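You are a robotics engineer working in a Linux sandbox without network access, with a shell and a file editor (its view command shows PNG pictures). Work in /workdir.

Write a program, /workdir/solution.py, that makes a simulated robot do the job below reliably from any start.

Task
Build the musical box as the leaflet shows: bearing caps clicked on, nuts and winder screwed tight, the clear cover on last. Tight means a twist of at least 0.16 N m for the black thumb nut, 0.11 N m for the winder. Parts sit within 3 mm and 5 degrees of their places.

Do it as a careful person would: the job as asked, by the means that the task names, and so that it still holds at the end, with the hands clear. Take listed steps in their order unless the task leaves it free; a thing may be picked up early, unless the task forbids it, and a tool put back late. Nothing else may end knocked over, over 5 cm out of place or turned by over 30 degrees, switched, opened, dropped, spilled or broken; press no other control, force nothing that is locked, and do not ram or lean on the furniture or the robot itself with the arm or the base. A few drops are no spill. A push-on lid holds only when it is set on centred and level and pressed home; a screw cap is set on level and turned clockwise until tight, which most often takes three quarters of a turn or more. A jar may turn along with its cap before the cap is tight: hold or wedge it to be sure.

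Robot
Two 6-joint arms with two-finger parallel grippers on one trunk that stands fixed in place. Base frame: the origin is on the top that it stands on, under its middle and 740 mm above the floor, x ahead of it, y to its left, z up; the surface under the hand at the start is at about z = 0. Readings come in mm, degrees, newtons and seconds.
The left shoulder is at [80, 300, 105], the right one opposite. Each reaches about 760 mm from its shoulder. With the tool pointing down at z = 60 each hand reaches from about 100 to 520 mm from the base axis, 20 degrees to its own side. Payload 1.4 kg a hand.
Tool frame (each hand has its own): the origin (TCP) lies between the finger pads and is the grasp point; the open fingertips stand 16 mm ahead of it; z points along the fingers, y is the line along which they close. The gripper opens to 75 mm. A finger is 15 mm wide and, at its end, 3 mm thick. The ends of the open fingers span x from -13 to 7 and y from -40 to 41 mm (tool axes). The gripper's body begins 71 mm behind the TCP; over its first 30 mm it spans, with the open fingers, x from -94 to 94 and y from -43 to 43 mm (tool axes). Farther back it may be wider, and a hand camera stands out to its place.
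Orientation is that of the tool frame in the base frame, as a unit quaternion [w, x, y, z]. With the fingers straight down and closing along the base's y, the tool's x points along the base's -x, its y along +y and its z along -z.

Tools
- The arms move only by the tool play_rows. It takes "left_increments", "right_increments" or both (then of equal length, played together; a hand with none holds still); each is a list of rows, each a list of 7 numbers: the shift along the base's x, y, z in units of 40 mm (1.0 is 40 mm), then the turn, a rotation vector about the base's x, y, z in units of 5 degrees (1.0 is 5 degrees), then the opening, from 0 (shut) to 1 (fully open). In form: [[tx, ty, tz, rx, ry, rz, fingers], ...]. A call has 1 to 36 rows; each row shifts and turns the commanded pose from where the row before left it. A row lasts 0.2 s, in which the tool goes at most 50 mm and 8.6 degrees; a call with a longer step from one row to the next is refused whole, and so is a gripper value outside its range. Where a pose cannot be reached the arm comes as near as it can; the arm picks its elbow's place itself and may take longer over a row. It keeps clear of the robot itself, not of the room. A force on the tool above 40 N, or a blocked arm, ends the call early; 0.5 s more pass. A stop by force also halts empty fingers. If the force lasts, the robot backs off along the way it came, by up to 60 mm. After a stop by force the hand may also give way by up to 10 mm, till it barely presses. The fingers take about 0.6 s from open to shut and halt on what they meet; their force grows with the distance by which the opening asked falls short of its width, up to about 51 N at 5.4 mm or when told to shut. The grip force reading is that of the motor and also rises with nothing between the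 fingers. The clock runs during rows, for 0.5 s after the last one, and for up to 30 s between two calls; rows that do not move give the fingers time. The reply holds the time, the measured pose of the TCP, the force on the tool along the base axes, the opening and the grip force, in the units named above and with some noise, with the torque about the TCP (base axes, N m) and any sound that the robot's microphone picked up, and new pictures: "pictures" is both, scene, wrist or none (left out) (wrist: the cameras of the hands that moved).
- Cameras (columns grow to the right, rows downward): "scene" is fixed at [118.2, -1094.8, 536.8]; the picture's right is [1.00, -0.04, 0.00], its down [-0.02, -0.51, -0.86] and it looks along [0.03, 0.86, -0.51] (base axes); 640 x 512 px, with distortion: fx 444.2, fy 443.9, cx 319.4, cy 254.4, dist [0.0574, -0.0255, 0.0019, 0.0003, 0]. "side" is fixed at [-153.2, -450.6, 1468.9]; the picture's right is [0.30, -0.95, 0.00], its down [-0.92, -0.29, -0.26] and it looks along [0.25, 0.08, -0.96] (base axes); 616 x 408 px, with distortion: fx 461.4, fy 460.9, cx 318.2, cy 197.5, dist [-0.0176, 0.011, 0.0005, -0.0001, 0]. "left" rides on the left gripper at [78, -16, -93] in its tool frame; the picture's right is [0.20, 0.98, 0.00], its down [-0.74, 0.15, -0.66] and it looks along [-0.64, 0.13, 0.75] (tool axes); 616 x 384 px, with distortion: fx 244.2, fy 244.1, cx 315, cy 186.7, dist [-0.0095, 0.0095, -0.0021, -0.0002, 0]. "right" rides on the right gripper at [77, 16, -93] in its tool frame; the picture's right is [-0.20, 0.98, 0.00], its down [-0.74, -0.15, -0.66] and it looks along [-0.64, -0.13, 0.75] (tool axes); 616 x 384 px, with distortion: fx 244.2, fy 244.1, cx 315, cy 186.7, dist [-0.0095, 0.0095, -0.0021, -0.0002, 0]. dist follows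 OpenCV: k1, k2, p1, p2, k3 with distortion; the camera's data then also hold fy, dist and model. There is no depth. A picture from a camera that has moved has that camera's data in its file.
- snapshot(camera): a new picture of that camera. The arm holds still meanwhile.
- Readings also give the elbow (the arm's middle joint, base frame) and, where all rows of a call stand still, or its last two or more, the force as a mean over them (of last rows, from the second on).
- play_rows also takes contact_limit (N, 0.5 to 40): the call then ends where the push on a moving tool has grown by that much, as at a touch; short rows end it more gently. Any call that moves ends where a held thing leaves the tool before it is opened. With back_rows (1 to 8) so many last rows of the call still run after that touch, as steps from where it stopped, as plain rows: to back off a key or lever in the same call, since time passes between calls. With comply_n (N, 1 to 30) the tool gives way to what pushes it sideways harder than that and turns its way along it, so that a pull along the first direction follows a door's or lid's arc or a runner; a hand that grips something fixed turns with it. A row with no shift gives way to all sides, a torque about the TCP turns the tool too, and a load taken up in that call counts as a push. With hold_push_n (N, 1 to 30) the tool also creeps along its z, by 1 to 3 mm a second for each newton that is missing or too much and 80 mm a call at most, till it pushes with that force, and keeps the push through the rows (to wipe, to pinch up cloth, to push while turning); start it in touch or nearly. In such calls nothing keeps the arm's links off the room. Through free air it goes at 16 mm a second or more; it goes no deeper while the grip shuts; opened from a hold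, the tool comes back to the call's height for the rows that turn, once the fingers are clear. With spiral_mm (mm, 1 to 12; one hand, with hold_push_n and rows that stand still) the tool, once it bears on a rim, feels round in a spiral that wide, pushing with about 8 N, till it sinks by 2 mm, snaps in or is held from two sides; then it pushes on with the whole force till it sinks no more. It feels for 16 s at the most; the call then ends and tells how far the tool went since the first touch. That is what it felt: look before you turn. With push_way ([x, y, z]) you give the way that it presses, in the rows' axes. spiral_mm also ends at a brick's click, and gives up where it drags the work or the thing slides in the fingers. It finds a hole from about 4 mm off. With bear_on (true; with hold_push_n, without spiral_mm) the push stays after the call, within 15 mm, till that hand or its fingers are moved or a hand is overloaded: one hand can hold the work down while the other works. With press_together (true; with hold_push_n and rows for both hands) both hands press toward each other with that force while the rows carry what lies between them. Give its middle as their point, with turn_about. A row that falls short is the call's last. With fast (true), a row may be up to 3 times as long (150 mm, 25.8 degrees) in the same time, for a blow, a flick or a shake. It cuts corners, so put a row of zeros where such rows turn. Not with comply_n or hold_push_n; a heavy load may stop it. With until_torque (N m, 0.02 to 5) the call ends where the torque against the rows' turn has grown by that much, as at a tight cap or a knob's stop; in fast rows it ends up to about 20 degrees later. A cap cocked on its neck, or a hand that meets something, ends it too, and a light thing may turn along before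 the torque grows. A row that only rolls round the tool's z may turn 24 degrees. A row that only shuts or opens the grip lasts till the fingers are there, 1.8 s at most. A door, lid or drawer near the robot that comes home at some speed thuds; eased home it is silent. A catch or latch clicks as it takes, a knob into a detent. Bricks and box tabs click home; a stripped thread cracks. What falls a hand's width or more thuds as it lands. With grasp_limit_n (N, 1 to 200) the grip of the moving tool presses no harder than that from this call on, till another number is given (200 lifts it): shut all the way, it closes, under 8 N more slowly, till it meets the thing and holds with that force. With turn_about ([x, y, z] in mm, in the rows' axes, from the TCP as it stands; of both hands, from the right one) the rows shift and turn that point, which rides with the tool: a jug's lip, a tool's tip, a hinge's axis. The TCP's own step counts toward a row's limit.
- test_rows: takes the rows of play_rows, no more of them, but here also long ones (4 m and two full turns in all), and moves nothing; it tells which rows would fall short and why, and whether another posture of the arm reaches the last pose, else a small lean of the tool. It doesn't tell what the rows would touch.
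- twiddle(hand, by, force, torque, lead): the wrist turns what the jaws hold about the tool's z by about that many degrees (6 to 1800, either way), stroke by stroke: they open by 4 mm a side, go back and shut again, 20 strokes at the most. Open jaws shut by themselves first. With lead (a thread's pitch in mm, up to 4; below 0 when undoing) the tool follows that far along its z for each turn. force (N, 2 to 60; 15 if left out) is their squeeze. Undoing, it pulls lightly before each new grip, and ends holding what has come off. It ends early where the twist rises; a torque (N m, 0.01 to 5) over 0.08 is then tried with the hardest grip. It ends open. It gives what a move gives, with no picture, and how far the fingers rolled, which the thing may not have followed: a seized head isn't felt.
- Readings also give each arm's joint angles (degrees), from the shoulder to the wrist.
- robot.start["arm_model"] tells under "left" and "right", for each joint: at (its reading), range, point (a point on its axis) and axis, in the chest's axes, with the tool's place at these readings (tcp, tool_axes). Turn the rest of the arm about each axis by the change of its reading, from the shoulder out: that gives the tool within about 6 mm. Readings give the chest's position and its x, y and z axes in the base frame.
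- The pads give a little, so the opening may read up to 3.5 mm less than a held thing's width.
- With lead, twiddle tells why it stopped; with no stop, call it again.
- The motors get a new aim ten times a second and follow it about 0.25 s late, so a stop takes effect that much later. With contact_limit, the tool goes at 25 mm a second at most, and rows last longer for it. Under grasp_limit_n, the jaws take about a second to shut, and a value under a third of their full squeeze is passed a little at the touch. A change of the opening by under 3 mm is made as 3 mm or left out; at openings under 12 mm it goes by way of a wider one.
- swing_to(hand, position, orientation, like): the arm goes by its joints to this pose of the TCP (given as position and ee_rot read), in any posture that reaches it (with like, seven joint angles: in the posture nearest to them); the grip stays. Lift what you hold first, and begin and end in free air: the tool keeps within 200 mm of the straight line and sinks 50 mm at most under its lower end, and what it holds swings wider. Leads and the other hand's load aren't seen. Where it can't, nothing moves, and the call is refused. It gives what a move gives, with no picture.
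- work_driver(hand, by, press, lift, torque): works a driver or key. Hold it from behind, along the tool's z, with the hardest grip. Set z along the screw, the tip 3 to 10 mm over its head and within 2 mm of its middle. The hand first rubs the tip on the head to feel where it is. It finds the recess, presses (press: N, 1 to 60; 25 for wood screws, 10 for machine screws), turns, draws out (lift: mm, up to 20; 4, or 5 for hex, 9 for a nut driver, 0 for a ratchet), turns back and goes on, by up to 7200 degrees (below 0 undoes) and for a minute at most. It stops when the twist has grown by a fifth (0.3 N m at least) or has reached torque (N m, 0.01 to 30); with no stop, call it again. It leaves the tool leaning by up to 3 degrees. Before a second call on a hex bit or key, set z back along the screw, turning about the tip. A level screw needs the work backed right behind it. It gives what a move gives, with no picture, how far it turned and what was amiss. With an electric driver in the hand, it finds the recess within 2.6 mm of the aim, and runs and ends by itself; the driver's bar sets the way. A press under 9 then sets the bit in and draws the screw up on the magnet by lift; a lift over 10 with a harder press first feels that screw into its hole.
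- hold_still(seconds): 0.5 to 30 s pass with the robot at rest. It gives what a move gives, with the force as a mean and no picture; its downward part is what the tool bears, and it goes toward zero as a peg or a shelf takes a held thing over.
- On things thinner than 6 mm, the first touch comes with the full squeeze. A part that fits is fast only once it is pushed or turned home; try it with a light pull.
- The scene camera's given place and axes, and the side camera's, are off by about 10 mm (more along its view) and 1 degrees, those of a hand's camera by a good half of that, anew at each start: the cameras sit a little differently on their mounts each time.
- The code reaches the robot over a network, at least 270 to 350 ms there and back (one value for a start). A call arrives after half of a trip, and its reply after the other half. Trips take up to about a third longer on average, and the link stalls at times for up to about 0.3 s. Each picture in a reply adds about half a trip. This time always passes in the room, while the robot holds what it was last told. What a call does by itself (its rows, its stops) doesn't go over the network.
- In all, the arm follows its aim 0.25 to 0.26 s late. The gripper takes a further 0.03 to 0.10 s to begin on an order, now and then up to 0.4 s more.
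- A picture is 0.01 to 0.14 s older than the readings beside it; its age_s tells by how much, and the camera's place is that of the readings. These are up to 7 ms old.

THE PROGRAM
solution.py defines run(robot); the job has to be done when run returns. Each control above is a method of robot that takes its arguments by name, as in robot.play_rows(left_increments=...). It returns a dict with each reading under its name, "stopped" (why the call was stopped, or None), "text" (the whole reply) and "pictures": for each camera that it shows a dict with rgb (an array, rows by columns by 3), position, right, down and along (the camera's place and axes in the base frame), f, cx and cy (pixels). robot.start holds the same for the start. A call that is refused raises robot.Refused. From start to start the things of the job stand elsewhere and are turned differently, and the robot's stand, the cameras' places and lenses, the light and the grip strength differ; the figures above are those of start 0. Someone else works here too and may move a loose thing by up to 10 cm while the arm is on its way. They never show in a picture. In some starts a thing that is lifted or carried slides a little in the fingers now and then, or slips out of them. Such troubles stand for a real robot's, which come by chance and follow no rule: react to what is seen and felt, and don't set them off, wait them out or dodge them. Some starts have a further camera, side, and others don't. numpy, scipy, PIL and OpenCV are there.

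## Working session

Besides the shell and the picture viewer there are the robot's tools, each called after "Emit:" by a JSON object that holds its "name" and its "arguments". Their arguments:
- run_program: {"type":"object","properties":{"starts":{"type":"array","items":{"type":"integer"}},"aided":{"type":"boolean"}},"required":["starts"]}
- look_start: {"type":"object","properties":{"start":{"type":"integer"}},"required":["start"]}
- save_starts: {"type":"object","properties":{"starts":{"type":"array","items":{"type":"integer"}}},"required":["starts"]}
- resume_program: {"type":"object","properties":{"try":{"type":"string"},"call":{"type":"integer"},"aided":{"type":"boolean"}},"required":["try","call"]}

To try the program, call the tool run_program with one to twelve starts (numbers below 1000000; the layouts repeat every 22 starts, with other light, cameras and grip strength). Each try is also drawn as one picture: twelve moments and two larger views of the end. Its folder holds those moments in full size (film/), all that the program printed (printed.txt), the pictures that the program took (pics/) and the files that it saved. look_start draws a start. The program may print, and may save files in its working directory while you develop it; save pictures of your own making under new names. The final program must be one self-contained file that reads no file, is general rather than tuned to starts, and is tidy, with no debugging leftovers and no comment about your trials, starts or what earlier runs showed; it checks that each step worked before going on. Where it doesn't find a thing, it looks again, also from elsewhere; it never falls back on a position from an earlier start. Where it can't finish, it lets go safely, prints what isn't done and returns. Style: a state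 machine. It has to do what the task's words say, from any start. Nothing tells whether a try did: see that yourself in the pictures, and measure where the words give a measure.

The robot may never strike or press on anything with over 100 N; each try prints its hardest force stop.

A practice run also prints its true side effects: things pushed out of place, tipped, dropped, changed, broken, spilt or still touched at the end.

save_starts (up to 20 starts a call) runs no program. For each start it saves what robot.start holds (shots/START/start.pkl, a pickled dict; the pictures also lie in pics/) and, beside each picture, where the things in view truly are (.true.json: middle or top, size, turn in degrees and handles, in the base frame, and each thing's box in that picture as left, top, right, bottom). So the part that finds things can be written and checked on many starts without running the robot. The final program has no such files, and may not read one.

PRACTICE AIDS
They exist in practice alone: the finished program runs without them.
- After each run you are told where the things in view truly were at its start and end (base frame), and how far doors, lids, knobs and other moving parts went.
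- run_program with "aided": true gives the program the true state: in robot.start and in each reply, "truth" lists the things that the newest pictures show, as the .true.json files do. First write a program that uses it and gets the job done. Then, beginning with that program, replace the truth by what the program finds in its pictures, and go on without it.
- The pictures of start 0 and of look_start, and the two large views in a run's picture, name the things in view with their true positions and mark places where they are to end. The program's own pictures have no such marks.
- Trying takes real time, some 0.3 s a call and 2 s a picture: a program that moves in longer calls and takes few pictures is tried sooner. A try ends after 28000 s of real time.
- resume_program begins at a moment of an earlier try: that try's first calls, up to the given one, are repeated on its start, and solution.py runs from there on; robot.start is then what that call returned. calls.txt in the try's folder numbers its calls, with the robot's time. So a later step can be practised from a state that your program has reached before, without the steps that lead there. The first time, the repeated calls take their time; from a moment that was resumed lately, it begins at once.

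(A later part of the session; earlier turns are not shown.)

View /workdir/v/m.png

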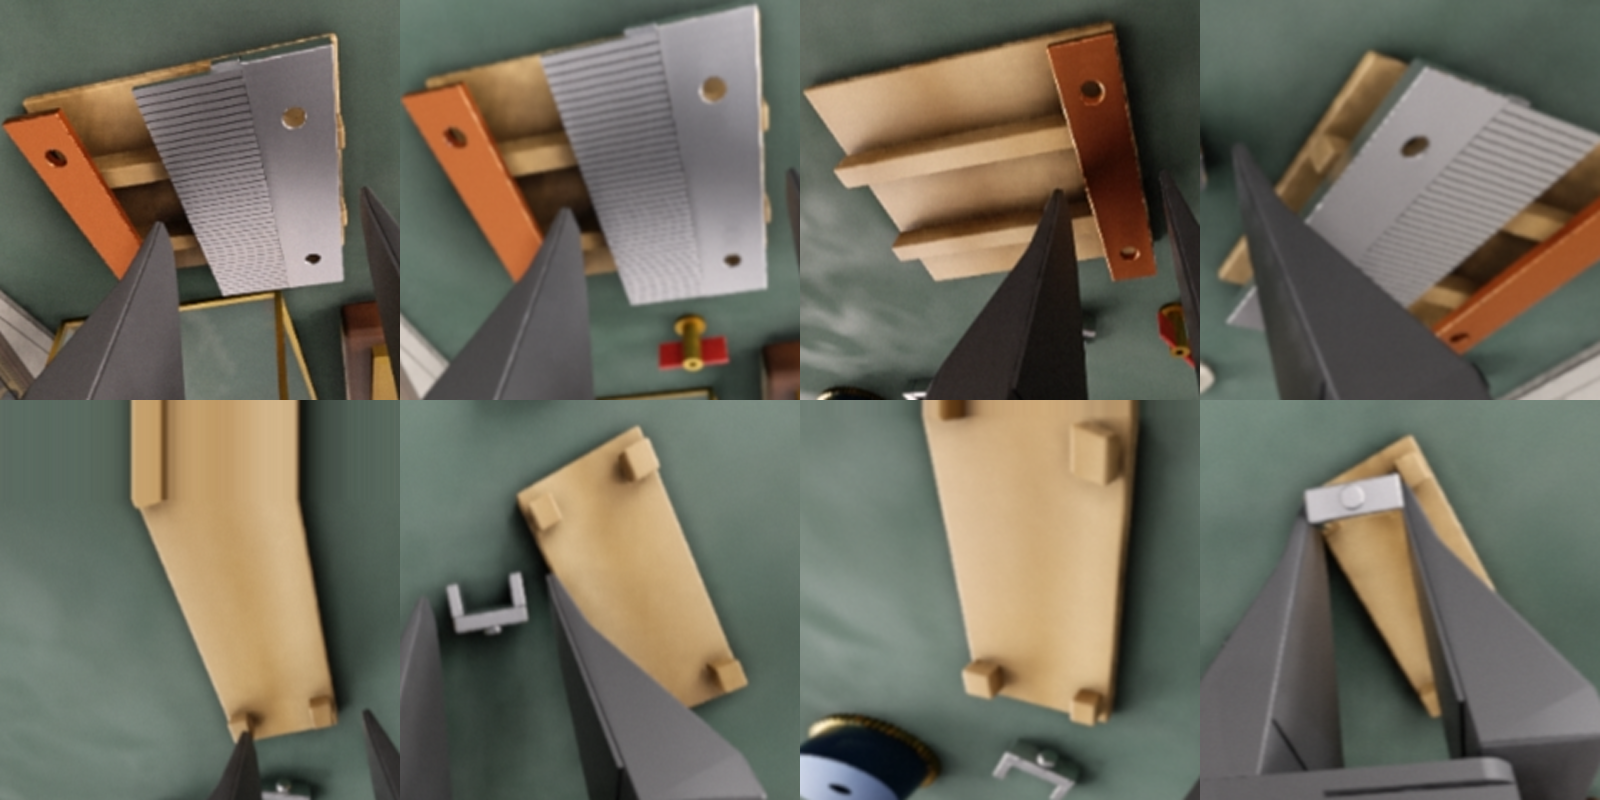

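```bash
cd /workdir; cat src/c_models.py src/d_vision.py
```

```text
# ---------------------------------------------------------------- the gripper

FINGER = {"a": (7.2, -0.5, 13.6), "b": (7.3, 2.5, 14.7), "c": (-4.4, 0.1, 14.9), "d": (-17.2, 0.1, 0.8), "e": (-47.6, 2.2, -32.8),
          "f": (6.7, 3.3, -55.0), "g": (7.3, 7.15, -12.4), "h": (7.1, 22.85, -49.8)}
FINGER_END = np.array([FINGER[k] for k in "abcdg"] + [(-4.4, 2.4, 14.9), (-17.2, 2.6, 0.8), (7.1, 0.6, -12.4), (-28, 0.9, -11.5)])
FINGER_ROOT = np.array([FINGER[k] for k in "efgh"] + [(7.1, 0.6, -12.4), (-28, 0.9, -11.5), (-28, 3, -11.5), (-50, 14, -50),
                                                      (8, 25, -62), (8, 3, -62), (-70, 3, -62), (-70, 18, -62)])
FINGER_SHAPES = {s: Shape([("", FINGER_END * (1, s, 1)), ("", FINGER_ROOT * (1, s, 1))], step=5) for s in (1, -1)}
PALM = Shape([("", np.vstack([box(-94, -60, -45, 45, -100, -47), box(-60, 17, -62, 62, -100, -61)]))], step=8)
CAMERA = Shape([("", prism([(17, -75), (17, -125), (76, -125), (107, -96), (93, -79)], -40, 40))], step=8)
PAD = np.array([1.0, 0.0, 10.0])


def gripper_blockers(gap):
    """The parts of the gripper that hide things from its camera, placed in the tool's frame."""
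    return [(FINGER_SHAPES[s], shift(y=s * gap / 2)) for s in (1, -1)] + [(PALM, np.eye(4))]


class FingerLines:
    """The fingers' outlines as their camera sees them when they are wide open."""

    def __init__(self, gap):
        rows = []
        for s in (1, -1):
            for line in ("ab", "ac", "cd", "de", "bg", "gh"):
                a, b = (np.array(FINGER[k]) * (1, s, 1) + (0, s * gap / 2, 0) for k in line)
                length = np.linalg.norm(b - a)
                outward = (1, 0, 1) if line == "ab" else (0, s if line[0] in "bg" else -s, 0)
                count = max(3, int(length / 1.2))
                rows += [np.r_[a + (b - a) * (i + 0.8) / (count + 0.6), (b - a) / length, outward] for i in range(count)]
        rows = np.array(rows)
        self.points, self.tangents, self.normals = rows[:, :3], rows[:, 3:6], (rows[:, 6:], rows[:, 6:])
        self.weights, self.owner, self.colours = np.ones(len(rows)), np.zeros(len(rows), int), np.array([""])
        self.centre, self.radius = np.zeros(3), -10.0

    def edges_from(self, eye):
        return np.arange(len(self.points)), np.ones(len(self.points), bool)


# ---------------------------------------------------------------- the kit

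def pin(radius, z0, z1, place, point):
    return "", lathe([(radius, z0), (radius, z1 - 1.5 * point), (radius - point, z1)], *place)


def axle(radius, x0, x1):
    return rod(radius, x0, x1)[:, [2, 0, 1]]


PLATE_TOP, BLOCK_TOP, STUD_TOP, ARBOR_TOP, POST_TOP, SLOT = 33.9, 52.3, 73.0, 65.1, 64.0, 55.3
STUDS, POSTS = [(-36.25, 27.12), (-36.25, -37.27)], [(22.2, 61.93), (22.2, -68.09)]
ARBOR, BRAKE_PIN, WHEEL_PIN = (-24.25, 90.5), (-22.16, -92.75), (21.26, -92.8)

BASE = Shape([("walnut", slab(75, 130, 2.4, 21.6)),
              ("brass", np.vstack([slab(61.5, 117, 21.6, 29.5), slab(58.5, 114, 21.6, PLATE_TOP)])),
              ("", box(-48.4, -22.3, -55.2, 45.1, PLATE_TOP, BLOCK_TOP)),
              *[pin(2.5, BLOCK_TOP, STUD_TOP, stud, 1.2) for stud in STUDS], pin(3, PLATE_TOP, ARBOR_TOP, ARBOR, 1.2),
              ("", rod(5.1, PLATE_TOP, 35.9, *BRAKE_PIN)), pin(1.5, 35.9, 63.4, BRAKE_PIN, 0.8), pin(1.5, PLATE_TOP, 55.2, WHEEL_PIN, 0.8),
              *[("", box(x - 8.6, x + 8.6, y - 4, y + 4, PLATE_TOP, SLOT)) for x, y in POSTS],
              *[("", prism([(x + s * u, z) for u, z in ((3.5, SLOT), (8.6, SLOT), (8.6, POST_TOP), (6.85, POST_TOP), (3.5, 60.4))], y - 4, y + 4))
                for x, y in POSTS for s in (1, -1)]])
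CYLINDER = Shape([("brass", axle(13.9, -53.9, 49.4)), ("thing", axle(17.1, 52.6, 58.7)), ("thing", axle(4.2, -60, -53.9)),
                  ("thing", axle(2.55, -69.8, -60)), ("thing", axle(2.55, 49.4, 69.8))])
CAP = Shape([("thing", slab(13.5, 5, 12.1, 17.7)), ("thing", box(9.4, 13.5, -5, 5, 0, 12.1)), ("thing", box(-13.5, -9.4, -5, 5, 0, 12.1)),
             ("thing", rod(2.85, 17.7, 21.2))], step=1)
COMB = Shape([("thing", box(-26.8, -3.2, -50, 50, 0, 6)), ("thing", box(-3.2, 27.5, -49.5, 49.5, 0, 6))], [(-14.75, y, 6, 3.1) for y in (32.1, -32.1)])
BAR = Shape([("copper", slab(8.7, 46, 0, 4))], [(0, y, 4, 3.15) for y in (32.1, -32.1)])
NUT = Shape([("thing", rod(6, 0, 4.8)), ("thing", rod(11.5, 4.8, 13))], [(0, 0, 13, 2.45)], step=1)
BARREL = Shape([("thing", rod(20.45, 0, 4.2)), ("blue", rod(18.05, 4.2, 21))], [(0, 0, 21, 3.2)])
WING = [(0, 15), (7.8, 15), (15.3, 18.9), (15.8, 25.1), (13, 28.8), (9, 28.7), (0, 25.9)]
WINDER = Shape([("thing", rod(5.8, 0, 15))] + [("thing", prism([(s * x, z) for x, z in WING], -1.5, 1.5)) for s in (1, -1)], step=1)
BRAKE = Shape([("brass", rod(7.5, 0, 2.7)), ("brass", rod(4.5, 2.7, 24)), ("red", slab(15.8, 1.15, 11.3, 23.8))], [(0, 0, 24, 1.6)], step=1)
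WHEEL = Shape([("thing", rod(15.7, 0, 3.45)), ("thing", rod(5.8, 3.45, 18))], [(0, 0, 18, 2.0)], step=1)
COVER = Shape([("", slab(65, 120, 0, 80)), ("", rod(6, 80, 88)), ("", rod(11, 88, 99))], step=3)


def pinch(yaw, pitch, floor, x=0.0, y=0.0):
    """The tool with its pads over (x, y) and the lowest corner of its fingers at the height floor."""
    R = facing(yaw, pitch)
    return pose(R, (x - R[0] @ PAD, y - R[1] @ PAD, floor - (FINGER_END @ R[2]).min()))


class Grip:
    """A way to hold a part: the tool in the part's frame; fitting tells if the part may be set in its place like this."""

    def __init__(self, tool, width, cost=0.0, fitting=True):
        self.tool, self.width, self.cost, self.fitting = tool, width, cost, fitting


class Kind:
    """A kind of part. twins are the turns that leave it looking the same, rests the ways in which it lies on the table,
    each with the leans about its x at which it may be let go."""

    def __init__(self, shape, twins, rests, grips):
        self.shape, self.twins, self.rests, self.grips = shape, np.array(twins), rests, grips


def upright_grips(width, floor, yaws, pitches, fitting, place=(0, 0)):
    return [Grip(pinch(yaw, pitch, floor, *place), width, abs(pitch) / 15, abs(pitch) <= fitting) for yaw in yaws for pitch in pitches]


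def lying_grips(rest, width, y, pitches, fitting=()):
    """Grips across the part's x while it lies; pitches holds (yaw, pitch) pairs."""
    return [Grip(inv(rest) @ pinch(yaw, pitch, 1.5, 0, y), width, abs(pitch) / 20, (yaw, pitch) in fitting) for yaw, pitch in pitches]


ROUND, HALF = [turn(2, a) for a in range(0, 360, 15)], [turn(2, 0), turn(2, 180)]
STANDING, LEANS = [(np.eye(4), [0])], (0, 10, 20, 30)
CAP_LYING = shift(z=5) @ turn(0, 90) @ shift(z=-10.5)
WINDER_LYING = shift(z=5.8) @ turn(0, 106) @ shift(z=-14.5)
PLAIN = [(yaw, pitch) for yaw in (90, -90) for pitch in (0, 15, 28)]
KINDS = {
    "cylinder": Kind(CYLINDER, [turn(0, a) for a in range(0, 360, 10)], [(shift(z=15.2) @ turn(1, -1.7), [0])],
                     upright_grips(28, -10, (0, 180), (0, 10, 20), 20)),
    "cap": Kind(CAP, HALF, [(np.eye(4), [0, -8, 8, -16, 16]), (CAP_LYING, [0])],
                upright_grips(27, 7, (90,), (0,), 0, (0, 2.5)) + upright_grips(27, 5, (90,), (15, 28), 0)
                + lying_grips(CAP_LYING, 27, 1, PLAIN + [(90, 44), (-90, -28)])),
    "comb": Kind(COMB, [np.eye(4)], STANDING, upright_grips(54.3, 0.3, (90, -90), (0, 8), 8, (0.35, 0))),
    "bar": Kind(BAR, HALF, STANDING, upright_grips(17.4, 0.3, (90,), (0, 8), 8)),
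    "nut": Kind(NUT, ROUND, STANDING, upright_grips(23, 3, (0,), LEANS, 0)),
    "barrel": Kind(BARREL, ROUND, STANDING, upright_grips(36, 7, (0,), LEANS, 10)),
    "winder": Kind(WINDER, HALF, [(WINDER_LYING, [0])], lying_grips(WINDER_LYING, 11.6, 7, PLAIN + [(90, 44)], [(90, 44)])),
    "brake": Kind(BRAKE, HALF, STANDING, upright_grips(9, 9, (0,), LEANS, 10)),
    "wheel": Kind(WHEEL, ROUND, STANDING, upright_grips(11.6, 5.5, (0,), LEANS, 10)),
    "cover": Kind(COVER, HALF, STANDING, upright_grips(22, 85, range(0, 180, 15), LEANS, 30)),
}


# ---------------------------------------------------------------- pictures

COLOURS = ["thing", "brass", "walnut", "blue", "red", "copper", "pine", "paper"]


def ramp(value, low, high):
    return np.clip((value - low) / (high - low), 0, 1)


class Picture:
    """One picture of a hand's camera, with its edge and colour maps."""

    def __init__(self, data, arm):
        self.arm, self.joints, self.gap, self.load = arm, arm.joints, arm.gap, arm.load
        self.rgb = np.asarray(data["rgb"])
        self.height, self.width = self.rgb.shape[:2]
        self.K = np.array([[data["f"], 0, data["cx"]], [0, data.get("fy", data["f"]), data["cy"]], [0, 0, 1]], float)
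        self.dist = np.array(data.get("dist", np.zeros(5)), float)
        smooth = cv2.GaussianBlur(np.float32(self.rgb / 255) ** 0.75 * 255, (0, 0), 0.7)
        self.gx = cv2.Scharr(smooth, cv2.CV_32F, 1, 0) / 32
        self.gy = cv2.Scharr(smooth, cv2.CV_32F, 0, 1) / 32
        self.grain = 0.5 + 2.0 * float(np.percentile(np.linalg.norm(self.gx[::4, ::4], axis=2), 30))
        self.colour = self.colour_maps()
        self.pyramid = None

    def colour_maps(self):
        """How much each pixel looks like each material; the green table sets the white balance."""
        log = np.log(cv2.GaussianBlur(np.float32(self.rgb), (0, 0), 1.0) + 8)
        red, blue = log[..., 0] - log[..., 1], log[..., 2] - log[..., 1]
        green = (red < -0.09) & (red > -0.4) & (blue < 0) & (blue > -0.3) & (log[..., 1] > 3.7)
        r0, b0, l0 = (np.median(v[green]) for v in (red, blue, log[..., 1])) if green.mean() > 0.02 else (-0.2, -0.11, 4.7)
        red, blue, self.light = red - r0, blue - b0, log[..., 1] - l0
        self.red, self.blue = red, blue
        warm = ramp(red, 0.12, 0.22)
        maps = {"thing": np.maximum(ramp(red / -r0, 0.35, 0.7), ramp(np.abs(blue), 0.15, 0.25)),
                "brass": warm * ramp(-blue - 1.2 * (red - 0.2), 0.08, 0.22),
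                "walnut": ramp(red, 0.35, 0.5) * ramp(blue + 0.5 * red, -0.05, 0.08),
                "blue": ramp(blue, 0.25, 0.4),
                "red": ramp(red + blue, 0.55, 0.75) * ramp(red, 0.7, 0.9),
                "copper": ramp(red, 0.5, 0.62) * ramp(-blue, 0.1, 0.22),
                "pine": warm * ramp(-blue, 0.03, 0.1) * ramp(blue, -0.5, -0.35) * ramp(-red, -0.55, -0.45),
                "paper": ramp(red / -r0, 0.5, 0.8) * ramp(self.light, 0.15, 0.35)}
        return np.stack([maps[name] for name in COLOURS], -1).astype(np.float32)

    def maps(self, level):
        """Edges by their direction (8 channels) and the colours, blurred over 2 ** level pixels."""
        if self.pyramid is None:
            xx, yy, xy = (self.gx ** 2).sum(2), (self.gy ** 2).sum(2), (self.gx * self.gy).sum(2)
            total = xx + yy + 1e-6
            strength = total / (total + (3 * self.grain) ** 2)
            c, s = (xx - yy) / total, 2 * xy / total
            edges = np.stack([strength * np.maximum(0, c * math.cos(a) + s * math.sin(a)) ** 3
                              for a in np.arange(8) * math.pi / 4], -1).astype(np.float32)
            edges = cv2.GaussianBlur(edges - cv2.blur(edges, (21, 21)), (0, 0), 0.8)
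            self.pyramid = [np.concatenate([edges, self.colour], -1)]
        while len(self.pyramid) <= level:
            self.pyramid.append(cv2.pyrDown(self.pyramid[-1]))
        return self.pyramid[level]

    def pixels(self, points):
        """Where points in the camera's frame show."""
        depth = np.maximum(points[..., 2], 1.0)
        x, y = np.clip(points[..., 0] / depth, -2, 2), np.clip(points[..., 1] / depth, -2, 2)
        k1, k2, p1, p2, k3 = self.dist
        r = x * x + y * y
        gain = 1 + r * (k1 + r * (k2 + r * k3))
        return np.stack([self.K[0, 0] * (x * gain + 2 * p1 * x * y + p2 * (r + 2 * x * x)) + self.K[0, 2],
                         self.K[1, 1] * (y * gain + p1 * (r + 2 * y * y) + 2 * p2 * x * y) + self.K[1, 2]], -1)

    def rays(self, uv):
        flat_rays = cv2.undistortPoints(np.asarray(uv, float).reshape(-1, 1, 2), self.K, self.dist).reshape(-1, 2)
        return np.c_[flat_rays, np.ones(len(flat_rays))]

    def inside(self, uv, border=4):
        return (uv.min(-1) > border) & (uv[..., 0] < self.width - 1 - border) & (uv[..., 1] < self.height - 1 - border)

    def edges_near(self, uv, normals, reach):
        """Places (pixels along the normals) and strengths of the edges near some points."""
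        t = np.arange(-reach - 2, reach + 2.01)
        at = np.float32(uv[:, None] + t[None, :, None] * normals[:, None])
        gx, gy = (cv2.remap(g, at[..., 0], at[..., 1], cv2.INTER_LINEAR) for g in (self.gx, self.gy))
        nx, ny = normals[:, 0, None, None], normals[:, 1, None, None]
        g = np.linalg.norm(gx * nx + gy * ny, axis=2)
        across = np.linalg.norm(gy * nx - gx * ny, axis=2)[:, 1:-1]
        a, b, c = g[:, :-2], g[:, 1:-1], g[:, 2:]
        peak = (b > a) & (b >= c) & (b > self.grain) & (across < 0.7 * b + 0.5 * self.grain)
        place = t[1:-1] + 0.5 * (a - c) / np.minimum(a - 2 * b + c, -1e-6)
        strength = b * b / (b * b + (2.5 * self.grain) ** 2) * np.minimum(b / 8, 1) ** 0.5
        return np.where(peak, place, 0), np.where(peak, strength, 0)


class Outline:
    """The edge points of a shape that a picture shows, with the shape at T in the camera's frame.

    others are the (shape, pose in the camera's frame) pairs that may stand in the way."""

    def __init__(self, picture, shape, T, others, most=2000):
        index, outer = shape.edges_from(inv(T)[:3, 3])
        whole = shape.weights[index].sum()
        skip = 1 + len(index) // most
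        index, outer = index[::skip], outer[::skip]
        P = apply(T, shape.points[index])
        keep = (P[:, 2] > 15) & picture.inside(picture.pixels(P))
        for blocker, place, slack in [(shape, T, 0.2)] + [(s, p, -1.0) for s, p in others]:
            centre = apply(place, blocker.centre)
            along = P @ centre / (P * P).sum(1)
            near = keep & (np.linalg.norm(P * np.clip(along, 0, 1)[:, None] - centre, axis=1) < blocker.radius + 2)
            if near.any():
                back = inv(place)
                keep[near] = ~blocker.hides(apply(back, P[near]), back[:3, 3], slack)
        self.index, self.outer, P = index[keep], outer[keep], P[keep]
        self.points, self.colours = shape.points[self.index], shape.colours[shape.owner[self.index]]
        self.uv = picture.pixels(P)
        self.slope = np.stack([(picture.pixels(P + 0.01 * axis) - self.uv) / 0.01 for axis in T[:3, :3].T], -1)
        tangent = np.einsum("nij,nj->ni", self.slope, shape.tangents[self.index])
        scale = np.linalg.norm(tangent, axis=1) + 1e-9
        self.normals = tangent[:, ::-1] * (-1, 1) / scale[:, None]
        outward = np.einsum("nij,nj->ni", self.slope, shape.normals[0][self.index] + shape.normals[1][self.index])
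        self.normals *= np.where((outward * self.normals).sum(1) < 0, -1, 1)[:, None]
        self.weights = shape.weights[self.index] * np.minimum(1, scale / 1.5) * np.where(self.outer, 1, 0.6)
        self.share = skip * shape.weights[self.index].sum() / max(whole, 1e-9)

    def jacobian(self):
        """Pixels that each point moves along its normal for a twist of the shape."""
        g = np.einsum("ni,nij->nj", self.normals, self.slope)
        return np.c_[g, np.cross(self.points, g) * math.pi / 180]


def search(picture, shape, T, spread, others):
    """The twist within spread (a covariance) at which the shape's edges and colours fit best."""
    random = np.random.default_rng(0)
    best, cloud, stiffness = np.zeros(6), spread, np.linalg.inv(spread + 1e-4 * np.eye(6))
    for _ in range(9):
        seen = Outline(picture, shape, T @ twist(best), others, 400)
        if len(seen.index) < 8:
            break
        A = seen.jacobian()
        wobble = math.sqrt(np.mean(((A @ cloud) * A).sum(1)))
        if wobble < 0.9:
            break
        level = int(np.clip(math.log2(wobble / 1.6), 0, 4))
        values, vectors = np.linalg.eigh(cloud)
        tries = best + random.standard_normal((500, 6)) * np.sqrt(np.maximum(values, 0)) @ vectors.T
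        P = np.einsum("kij,nj->kni", T[:3, :3] @ spin(tries[:, 3:]), seen.points) + apply(T, tries[:, :3])[:, None]
        uv = picture.pixels(P) / 2 ** level
        maps = picture.maps(level)

        def read(at, channel):
            at = np.rint(at).astype(int)
            return maps[np.clip(at[..., 1], 0, len(maps) - 1), np.clip(at[..., 0], 0, maps.shape[1] - 1), channel]

        direction = np.rint(np.arctan2(seen.normals[:, 1], seen.normals[:, 0]) / (math.pi / 8)).astype(int) % 8
        channel = np.array([8 + COLOURS.index(c) if c else 0 for c in seen.colours])
        reach = seen.normals * (1.5 if level else 2.0)
        contrast = (read(uv - reach, channel) - read(uv + reach, channel)) * (seen.outer & (channel > 0))
        score = (read(uv, direction) * 1.5 ** level + 0.6 * contrast) @ seen.weights / seen.weights.sum()
        score -= 0.003 * ((tries @ stiffness) * tries).sum(1)
        top = tries[np.argsort(-score)[:30]]
        rank = 1 / np.arange(2, 32)
        best = rank @ top / rank.sum()
        cloud = 0.8 * np.cov(top.T) + 0.15 * cloud
    return best


class Fit:
    """A shape's pose settled on a picture's edges, beginning at T @ twist(begin).

    spread is the covariance about T that was known before."""

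    def __init__(self, picture, shape, T, spread, others, begin=np.zeros(6)):
        stiffness = np.linalg.inv(spread + 1e-4 * np.eye(6))
        self.move, self.support, self.contrast, self.share = np.array(begin, float), 0.0, 0.0, 0.0
        self.information, self.pull = np.zeros((6, 6)), np.zeros(6)
        for reach, blur in ((4, 1.8), (3, 1.1), (2, 0.7)):
            self.T = T @ twist(self.move)
            seen = Outline(picture, shape, self.T, others)
            if len(seen.index) < 8:
                return
            A = np.c_[seen.jacobian(), seen.outer]
            places, strengths = picture.edges_near(seen.uv, seen.normals, reach)
            step = np.zeros(7)
            for _ in range(4):
                vote = strengths * np.exp(-0.5 * ((places - (A @ step)[:, None]) / blur) ** 2)
                votes = vote.sum(1)
                found = votes / (votes + 0.15)
                weighted = A.T * (seen.weights * found / (0.5 + blur * blur))
                H, g = weighted @ A, weighted @ ((vote * places).sum(1) / (votes + 1e-9))
                H[6, 6] += 1 / 0.25 ** 2
                prior = np.zeros((7, 7))
                prior[:6, :6] = stiffness
                step = np.linalg.solve(H + prior, g - np.r_[stiffness @ self.move, 0])
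            self.information = H[:6, :6] - np.outer(H[:6, 6], H[6, :6]) / H[6, 6]
            self.pull = g[:6] - H[:6, 6] * g[6] / H[6, 6] + self.information @ self.move
            self.move = self.move + step[:6]
        self.T, self.share = T @ twist(self.move), seen.share
        self.support = float(seen.weights @ found / seen.weights.sum())
        self.surprise = math.sqrt(self.move @ stiffness @ self.move)
        tinted = seen.outer & (seen.colours != "")
        if tinted.any():
            channel = [COLOURS.index(c) for c in seen.colours[tinted]]
            inner, outer = (np.rint(seen.uv[tinted] + s * seen.normals[tinted]).astype(int) for s in (-2, 3))
            difference = picture.colour[inner[:, 1], inner[:, 0], channel] - picture.colour[outer[:, 1], outer[:, 0], channel]
            self.contrast = float(np.average(difference, weights=seen.weights[tinted] + 1e-9))
```

```bash
cd /workdir; cat src/e_belief.py src/f_arm.py src/i_skills.py
```

```text
# ---------------------------------------------------------------- what is believed: a Kalman filter over the arms' errors and the things' poses

def variance(*sigmas):
    return np.diag(np.square(np.array(sigmas, float)))


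class Body:
    """A thing with its pose: in the base frame, or in the tool's frame while an arm holds it."""

    def __init__(self, name, shape, slot):
        self.name, self.shape, self.slot = name, shape, slot
        self.T, self.holder, self.seat = None, None, None


class Belief:
    """Each arm has errors of its joints' zeros, a sag, errors of its camera's mount and of its own stand,
    and a rest that holds near one posture only."""

    JOINTS, MOUNT, LOCAL, STAND = slice(0, 9), slice(9, 15), slice(15, 21), slice(21, 27)
    ARM_SPREAD = variance(0.8, 1.0, 1.2, 2.5, 2.0, 3.0, 0.5, 0.5, 0.5, 7, 5, 7, 0.4, 0.4, 0.4,
                          0.6, 0.6, 0.6, 0.2, 0.2, 0.2, 9, 5, 5, 0.7, 0.8, 0.1)

    def __init__(self):
        self.x, self.P = np.zeros(0), np.zeros((0, 0))
        self.bodies, self.base = [], None

    def allot(self, spread):
        slot = slice(len(self.x), len(self.x) + len(spread))
        self.x, self.P = np.pad(self.x, (0, len(spread))), np.pad(self.P, (0, len(spread)))
        self.P[slot, slot] = spread
        return slot

    def add(self, name, shape):
        self.bodies.append(Body(name, shape, self.allot(np.zeros((6, 6)))))
        return self.bodies[-1]

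    def put(self, body, T, spread, holder=None):
        """Forgets what was known of a body. spread is given along the base's axes, or about the pads of the arm that holds it."""
        body.T, body.holder, body.seat = T, holder, None
        turned = adjoint(inv(T) @ shift(*(PAD if holder else T[:3, 3])))
        self.P[body.slot], self.P[:, body.slot] = 0, 0
        self.P[body.slot, body.slot] = turned @ spread @ turned.T

    def part(self, arm, which):
        return slice(arm.slot.start + which.start, arm.slot.start + which.stop)

    @staticmethod
    def joint_errors(q):
        """How each joint's error follows from the zeros and the sag in the posture q."""
        frames = links(q, 1)
        out = about(2, q[0])[:, 0]
        ahead = [(apply(frames[-1], (-30, 0, -100)) - frames[i][:3, 3]) @ out for i in (1, 2, 3)]
        return np.c_[np.eye(6), np.pad(np.diag(ahead) / 400, ((1, 2), (0, 0)))]

    def true_joints(self, arm, q):
        return q + self.joint_errors(q) @ self.x[arm.slot][self.JOINTS]

    def stand(self, arm):
        return arm.foot @ twist(self.x[arm.slot][self.STAND]) @ inv(arm.foot)

    def tool(self, arm, q):
        """Where the tool truly is when the joints read q."""
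        return self.stand(arm) @ links(self.true_joints(arm, q), arm.side)[-1] @ twist(self.x[arm.slot][self.LOCAL])

    def reading_for(self, arm, T):
        """The joint readings at which the tool truly is at T."""
        true = joints_for(inv(self.stand(arm)) @ T @ inv(twist(self.x[arm.slot][self.LOCAL])), arm.side)
        q = true
        for _ in range(2):
            q = q + true - self.true_joints(arm, q)
        return q

    def rough_readings(self, arm, T):
        """The same for an array of poses, to half a degree."""
        return joints_for(inv(self.stand(arm)) @ T, arm.side) - self.x[arm.slot][:6]

    def mount(self, arm):
        return twist(self.x[arm.slot][self.MOUNT]) @ arm.mount

    def camera(self, picture):
        return self.tool(picture.arm, picture.joints) @ self.mount(picture.arm)

    def where(self, body):
        if body.seat is not None:
            return self.base.T @ body.seat
        return body.T if body.holder is None else self.tool(body.holder, body.holder.joints) @ body.T

    def travel(self, arm, q):
        """The arm is now in the posture q: the farther it went, the less of the local error holds."""
        kept = math.exp(-np.abs((q - arm.believed_at) * (1, 1, 1, 0.7, 0.7, 0.4)).max() / 30)
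        local = self.part(arm, self.LOCAL)
        self.x[local] *= kept
        self.P[local] *= kept
        self.P[:, local] *= kept
        self.P[local, local] += (1 - kept * kept) * self.ARM_SPREAD[self.LOCAL, self.LOCAL]
        arm.believed_at = q

    def expect(self, picture, T, slot=None, held=False):
        """A pose T (in the tool's frame if held) as the camera should see it, and how that depends on the state."""
        arm, H = picture.arm, np.zeros((6, len(self.x)))
        in_tool = T if held else inv(self.tool(arm, picture.joints)) @ T
        H[:, self.part(arm, self.MOUNT)] = -adjoint(inv(in_tool))
        if slot is not None:
            H[:, slot] = np.eye(6)
        if not held:
            frames = links(self.true_joints(arm, picture.joints), arm.side)
            axes = np.array([f[:3, a] * s for f, a, s in zip(frames, (2, 1, 1, 1, 0, 2), (arm.side, 1, 1, 1, -arm.side, -arm.side))])
            screws = np.c_[np.cross([f[:3, 3] for f in frames[:6]], axes) * math.pi / 180, axes].T
            H[:, self.part(arm, self.STAND)] = -adjoint(inv(T) @ arm.foot)
            H[:, self.part(arm, self.JOINTS)] = -adjoint(inv(T) @ self.stand(arm)) @ screws @ self.joint_errors(picture.joints)
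            H[:, self.part(arm, self.LOCAL)] = -adjoint(inv(in_tool))
        return inv(self.mount(arm)) @ in_tool, H

    def blockers(self, picture, but=None):
        """All that may hide something in the picture, placed in the camera's frame."""
        arm = picture.arm
        from_tool, from_world = inv(self.mount(arm)), inv(self.camera(picture))
        found = [(shape, from_tool @ T) for shape, T in gripper_blockers(picture.gap)]
        for body in self.bodies:
            if body is not but and body.T is not None and body.name != "cover":
                found.append((body.shape, from_tool @ body.T if body.holder is arm else from_world @ self.where(body)))
        return found

    def measure(self, picture, body, slack=None):
        """Fits a body to a picture near where it is expected; slack widens the expectation."""
        T, H = self.expect(picture, body.T, body.slot, body.holder is picture.arm)
        spread = H @ self.P @ H.T + (0 if slack is None else slack)
        others = self.blockers(picture, body)
        fit = Fit(picture, body.shape, T, spread, others, search(picture, body.shape, T, spread, others))
        fit.H = H
        return fit

    def learn(self, fit):
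        """Takes a fit in, allowing for the models' own errors."""
        sight = inv(fit.T)[:3, 3]
        rough = variance(0.12, 0.12, 0.12, 0.08, 0.08, 0.08)
        rough[:3, :3] += np.outer(sight, sight) * 0.003 ** 2
        soften = np.linalg.inv(np.eye(6) + fit.information @ rough)
        information, PH = soften @ fit.information, self.P @ fit.H.T
        gain = PH @ np.linalg.inv(np.eye(6) + information @ fit.H @ PH)
        self.x += gain @ soften @ fit.pull
        self.P -= gain @ information @ PH.T
        self.P = (self.P + self.P.T) / 2
        for body in self.bodies:
            if body.T is not None:
                body.T = body.T @ twist(self.x[body.slot])
            self.x[body.slot] = 0

    def see_fingers(self, picture):
        """Finds how the camera sits on its mount from where the open fingers show."""
        lines = FingerLines(picture.gap)
        T, H = self.expect(picture, np.eye(4), held=True)
        spread = H @ self.P @ H.T
        fits = [Fit(picture, lines, T, spread, (), search(picture, lines, T, spread * wider, ())) for wider in (1, 1.5, 2.5)]
        fit = max(fits, key=lambda f: f.support)
        fit.H = H
        if fit.support > 0.6:
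            self.learn(fit)
        return fit.support > 0.6


# ---------------------------------------------------------------- the arms

FULL_GAP, ROW_MM, ROW_DEGREES, MOST_ROWS = 75.0, 45.0, 8.0, 36


def rows_needed(a, b, mm=ROW_MM):
    return max(np.linalg.norm(b[:3, 3] - a[:3, 3]) / mm, np.linalg.norm(spin_of(b[:3, :3] @ a[:3, :3].T)) / ROW_DEGREES)


def between(a, b, share):
    return pose(spin(share * spin_of(b[:3, :3] @ a[:3, :3].T)) @ a[:3, :3], a[:3, 3] + share * (b[:3, 3] - a[:3, 3]))


def raised(T, height):
    return shift(z=height) @ T


class Arm:
    """One arm. Poses given to it are true ones; the belief turns them into readings."""

    def __init__(self, name, robot, belief):
        self.name, self.robot, self.belief = name, robot, belief
        self.side = 1 if name == "right" else -1
        self.slot, self.foot = belief.allot(belief.ARM_SPREAD), mirrored(shift(*COLUMN[:2]), self.side)
        self.load, self.opening, self.believed_at = None, FULL_GAP, np.zeros(6)
        self.note(robot.start)
        camera = robot.start["pictures"][name]
        u, _, vt = np.linalg.svd(np.array([camera["right"], camera["down"], camera["along"]], float).T)
        self.mount = inv(self.reading) @ pose(u @ vt, camera["position"])

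    def note(self, reply):
        w, x, y, z = reply[self.name + "_ee_rot"]
        self.reading = pose(Rotation.from_quat([x, y, z, w]).as_matrix(), reply[self.name + "_position"])
        self.joints = joints_for(self.reading, self.side)
        if np.isnan(self.joints).any():
            self.joints = np.array(reply[self.name + "_joint angles"])[[0, 1, 3, 4, 5, 6]]
        self.gap, self.reply = reply[self.name + "_finger_gap"], reply
        self.belief.travel(self, self.joints)

    @property
    def tool(self):
        return self.belief.tool(self, self.joints)

    def reading_at(self, q):
        return links(q, self.side)[-1]

    def play(self, readings=(), rest=1, look=False, **options):
        """Goes through the readings, a row each, and stays for some rows. Returns why it was stopped, if it was."""
        way = [self.reading, *readings]
        rows = [[*(b[:3, 3] - a[:3, 3]) / 40, *spin_of(b[:3, :3] @ a[:3, :3].T) / 5] for a, b in zip(way, way[1:])] + [[0] * 6] * rest
        rows = [[*map(float, row), self.opening / FULL_GAP] for row in rows]
        while rows:
            count = math.ceil(len(rows) / math.ceil(len(rows) / MOST_ROWS))
            if look and count == len(rows):
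                options["pictures"] = "wrist"
            self.note(self.robot.play_rows(**{self.name + "_increments": rows[:count]}, **options))
            rows = rows[count:]
            if self.reply["stopped"]:
                return self.reply["stopped"]
        return None

    def follow(self, postures, **options):
        """Goes from posture to posture, by the joints."""
        corners = [self.joints, *postures]
        fine = np.vstack([np.linspace(a, b, 20, endpoint=False) for a, b in zip(corners, corners[1:])] + corners[-1:])
        poses = [self.reading_at(q) for q in fine]
        gone = np.cumsum([0] + [rows_needed(a, b) for a, b in zip(poses, poses[1:])])
        marks = np.linspace(0, gone[-1], math.ceil(gone[-1] + 1e-6) + 1)[1:]
        return self.play([self.reading_at([np.interp(mark, gone, joint) for joint in fine.T]) for mark in marks], **options)

    def line(self, T, step=ROW_MM):
        """Readings on the straight way to T."""
        end = self.reading_at(self.belief.reading_for(self, T))
        if np.isnan(end).any():
            raise Setback("the arm does not reach there")
        count = math.ceil(rows_needed(self.reading, end, step) + 1e-6)
        return [between(self.reading, end, (i + 1) / count) for i in range(count)]

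    def glide(self, T, step=ROW_MM, **options):
        return self.play(self.line(T, step), **options)

    def grip(self, opening, **options):
        self.opening = float(np.clip(opening, 0, FULL_GAP))
        return self.play(**options)

    def picture(self):
        """The picture that came with the last reply, or else a new one."""
        if self.name not in (self.reply.get("pictures") or {}):
            self.play(look=True)
        return Picture(self.reply["pictures"][self.name], self)


# ---------------------------------------------------------------- handling

ON_TABLE = variance(4, 4, 0.2, 0.3, 0.3, 5)
IN_HAND = variance(1.0, 0.3, 1.0, 1.0, 1.5, 1.0)
SLIDING = variance(0.6, 0.05, 0.6, 0.2, 1.5, 0.2)
TOUCH = 8.0


class Hands:
    """What the two arms can do with the parts."""

    def __init__(self, robot):
        self.robot, self.belief = robot, Belief()
        self.arms = [Arm(name, robot, self.belief) for name in ("right", "left")]
        self.room = Room(self.belief, self.arms)

    def park(self, arm):
        if np.abs(arm.joints - PARKED).max() > 5:
            arm.follow(self.room.way(arm, PARKED), rest=0)

    def travel(self, arm, T, **options):
        self.park(self.arms[self.arms[0] is arm])
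        goal = self.belief.reading_for(arm, T)
        if leeway(goal) < 1:
            raise Setback("the arm does not reach there")
        if arm.follow(self.room.way(arm, goal), **options):
            raise Setback("the arm was stopped on its way")

    def sight(self, picture, body, slack=None):
        """Measures a body in a picture. Tells if it was seen."""
        fit = self.belief.measure(picture, body, slack)
        seen = fit.share > 0.2 and fit.support > 0.4
        log("sight", body.name, seen, "sup %.2f con %.2f share %.2f surp %.1f" % (fit.support, fit.contrast, fit.share, getattr(fit, "surprise", 0)), fit.move)
        show(picture, body, fit)
        if seen:
            self.belief.learn(fit)
        return seen

    def take(self, body, leg):
        arm, grip = leg.arm, leg.grip
        hold = leg.twin @ grip.tool
        arm.opening = min(FULL_GAP, grip.width + 2 * FINGER_ROOM)
        self.travel(arm, raised(body.T @ hold, HOVER), look=True)
        self.sight(arm.picture(), body)
        top = apply(body.T, body.shape.corners)[:, 2].max()
        above = top + 3 - apply(body.T @ hold, FINGER_END)[:, 2].min()
        arm.glide(raised(body.T @ hold, min(above, 20)), look=True)
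        self.sight(arm.picture(), body)
        self.align(arm, lambda: raised(body.T @ hold, min(above, 20) - 2), 1.0)
        arm.glide(raised(body.T @ hold, 2), 5, contact_limit=TOUCH)
        arm.glide(body.T @ hold, 5, contact_limit=TOUCH)
        off = twist_of(inv(arm.tool) @ body.T @ hold)
        log("take off", off)
        arm.grip(0)
        log("gap", arm.gap, "width", grip.width)
        self.belief.put(body, twist(off * (1, 0, 1, 0, 1, 0)) @ inv(grip.tool), IN_HAND, arm)
        arm.load = body
        arm.glide(raised(arm.tool, HOVER), 15, look=True)
        self.sight(arm.picture(), body)

    def align(self, arm, target, tolerance):
        for _ in range(3):
            if np.linalg.norm((arm.tool - target())[:2, 3]) < tolerance:
                return
            arm.glide(target())

    def let_go(self, arm, room=3.0):
        body = arm.load
        T = self.belief.where(body)
        arm.grip(arm.gap + 2 + 2 * room, rest=2)
        arm.load = None
        self.belief.put(body, T, ON_TABLE)
        return body

    def set_down(self, body, leg):
        arm = leg.arm
        self.travel(arm, raised(leg.release @ inv(body.T), 20), look=True)
        self.sight(arm.picture(), body)
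        arm.glide(raised(leg.release @ inv(body.T), 5), 10)
        arm.glide(raised(leg.release @ inv(body.T), -3), 2, contact_limit=4)
        log("set down at", twist_of(inv(leg.release) @ self.belief.where(body)))
        self.let_go(arm, 5)
        self.belief.put(body, leg.rest, ON_TABLE)
        arm.glide(raised(arm.tool, HOVER), 15, look=True)
        self.sight(arm.picture(), body)
```

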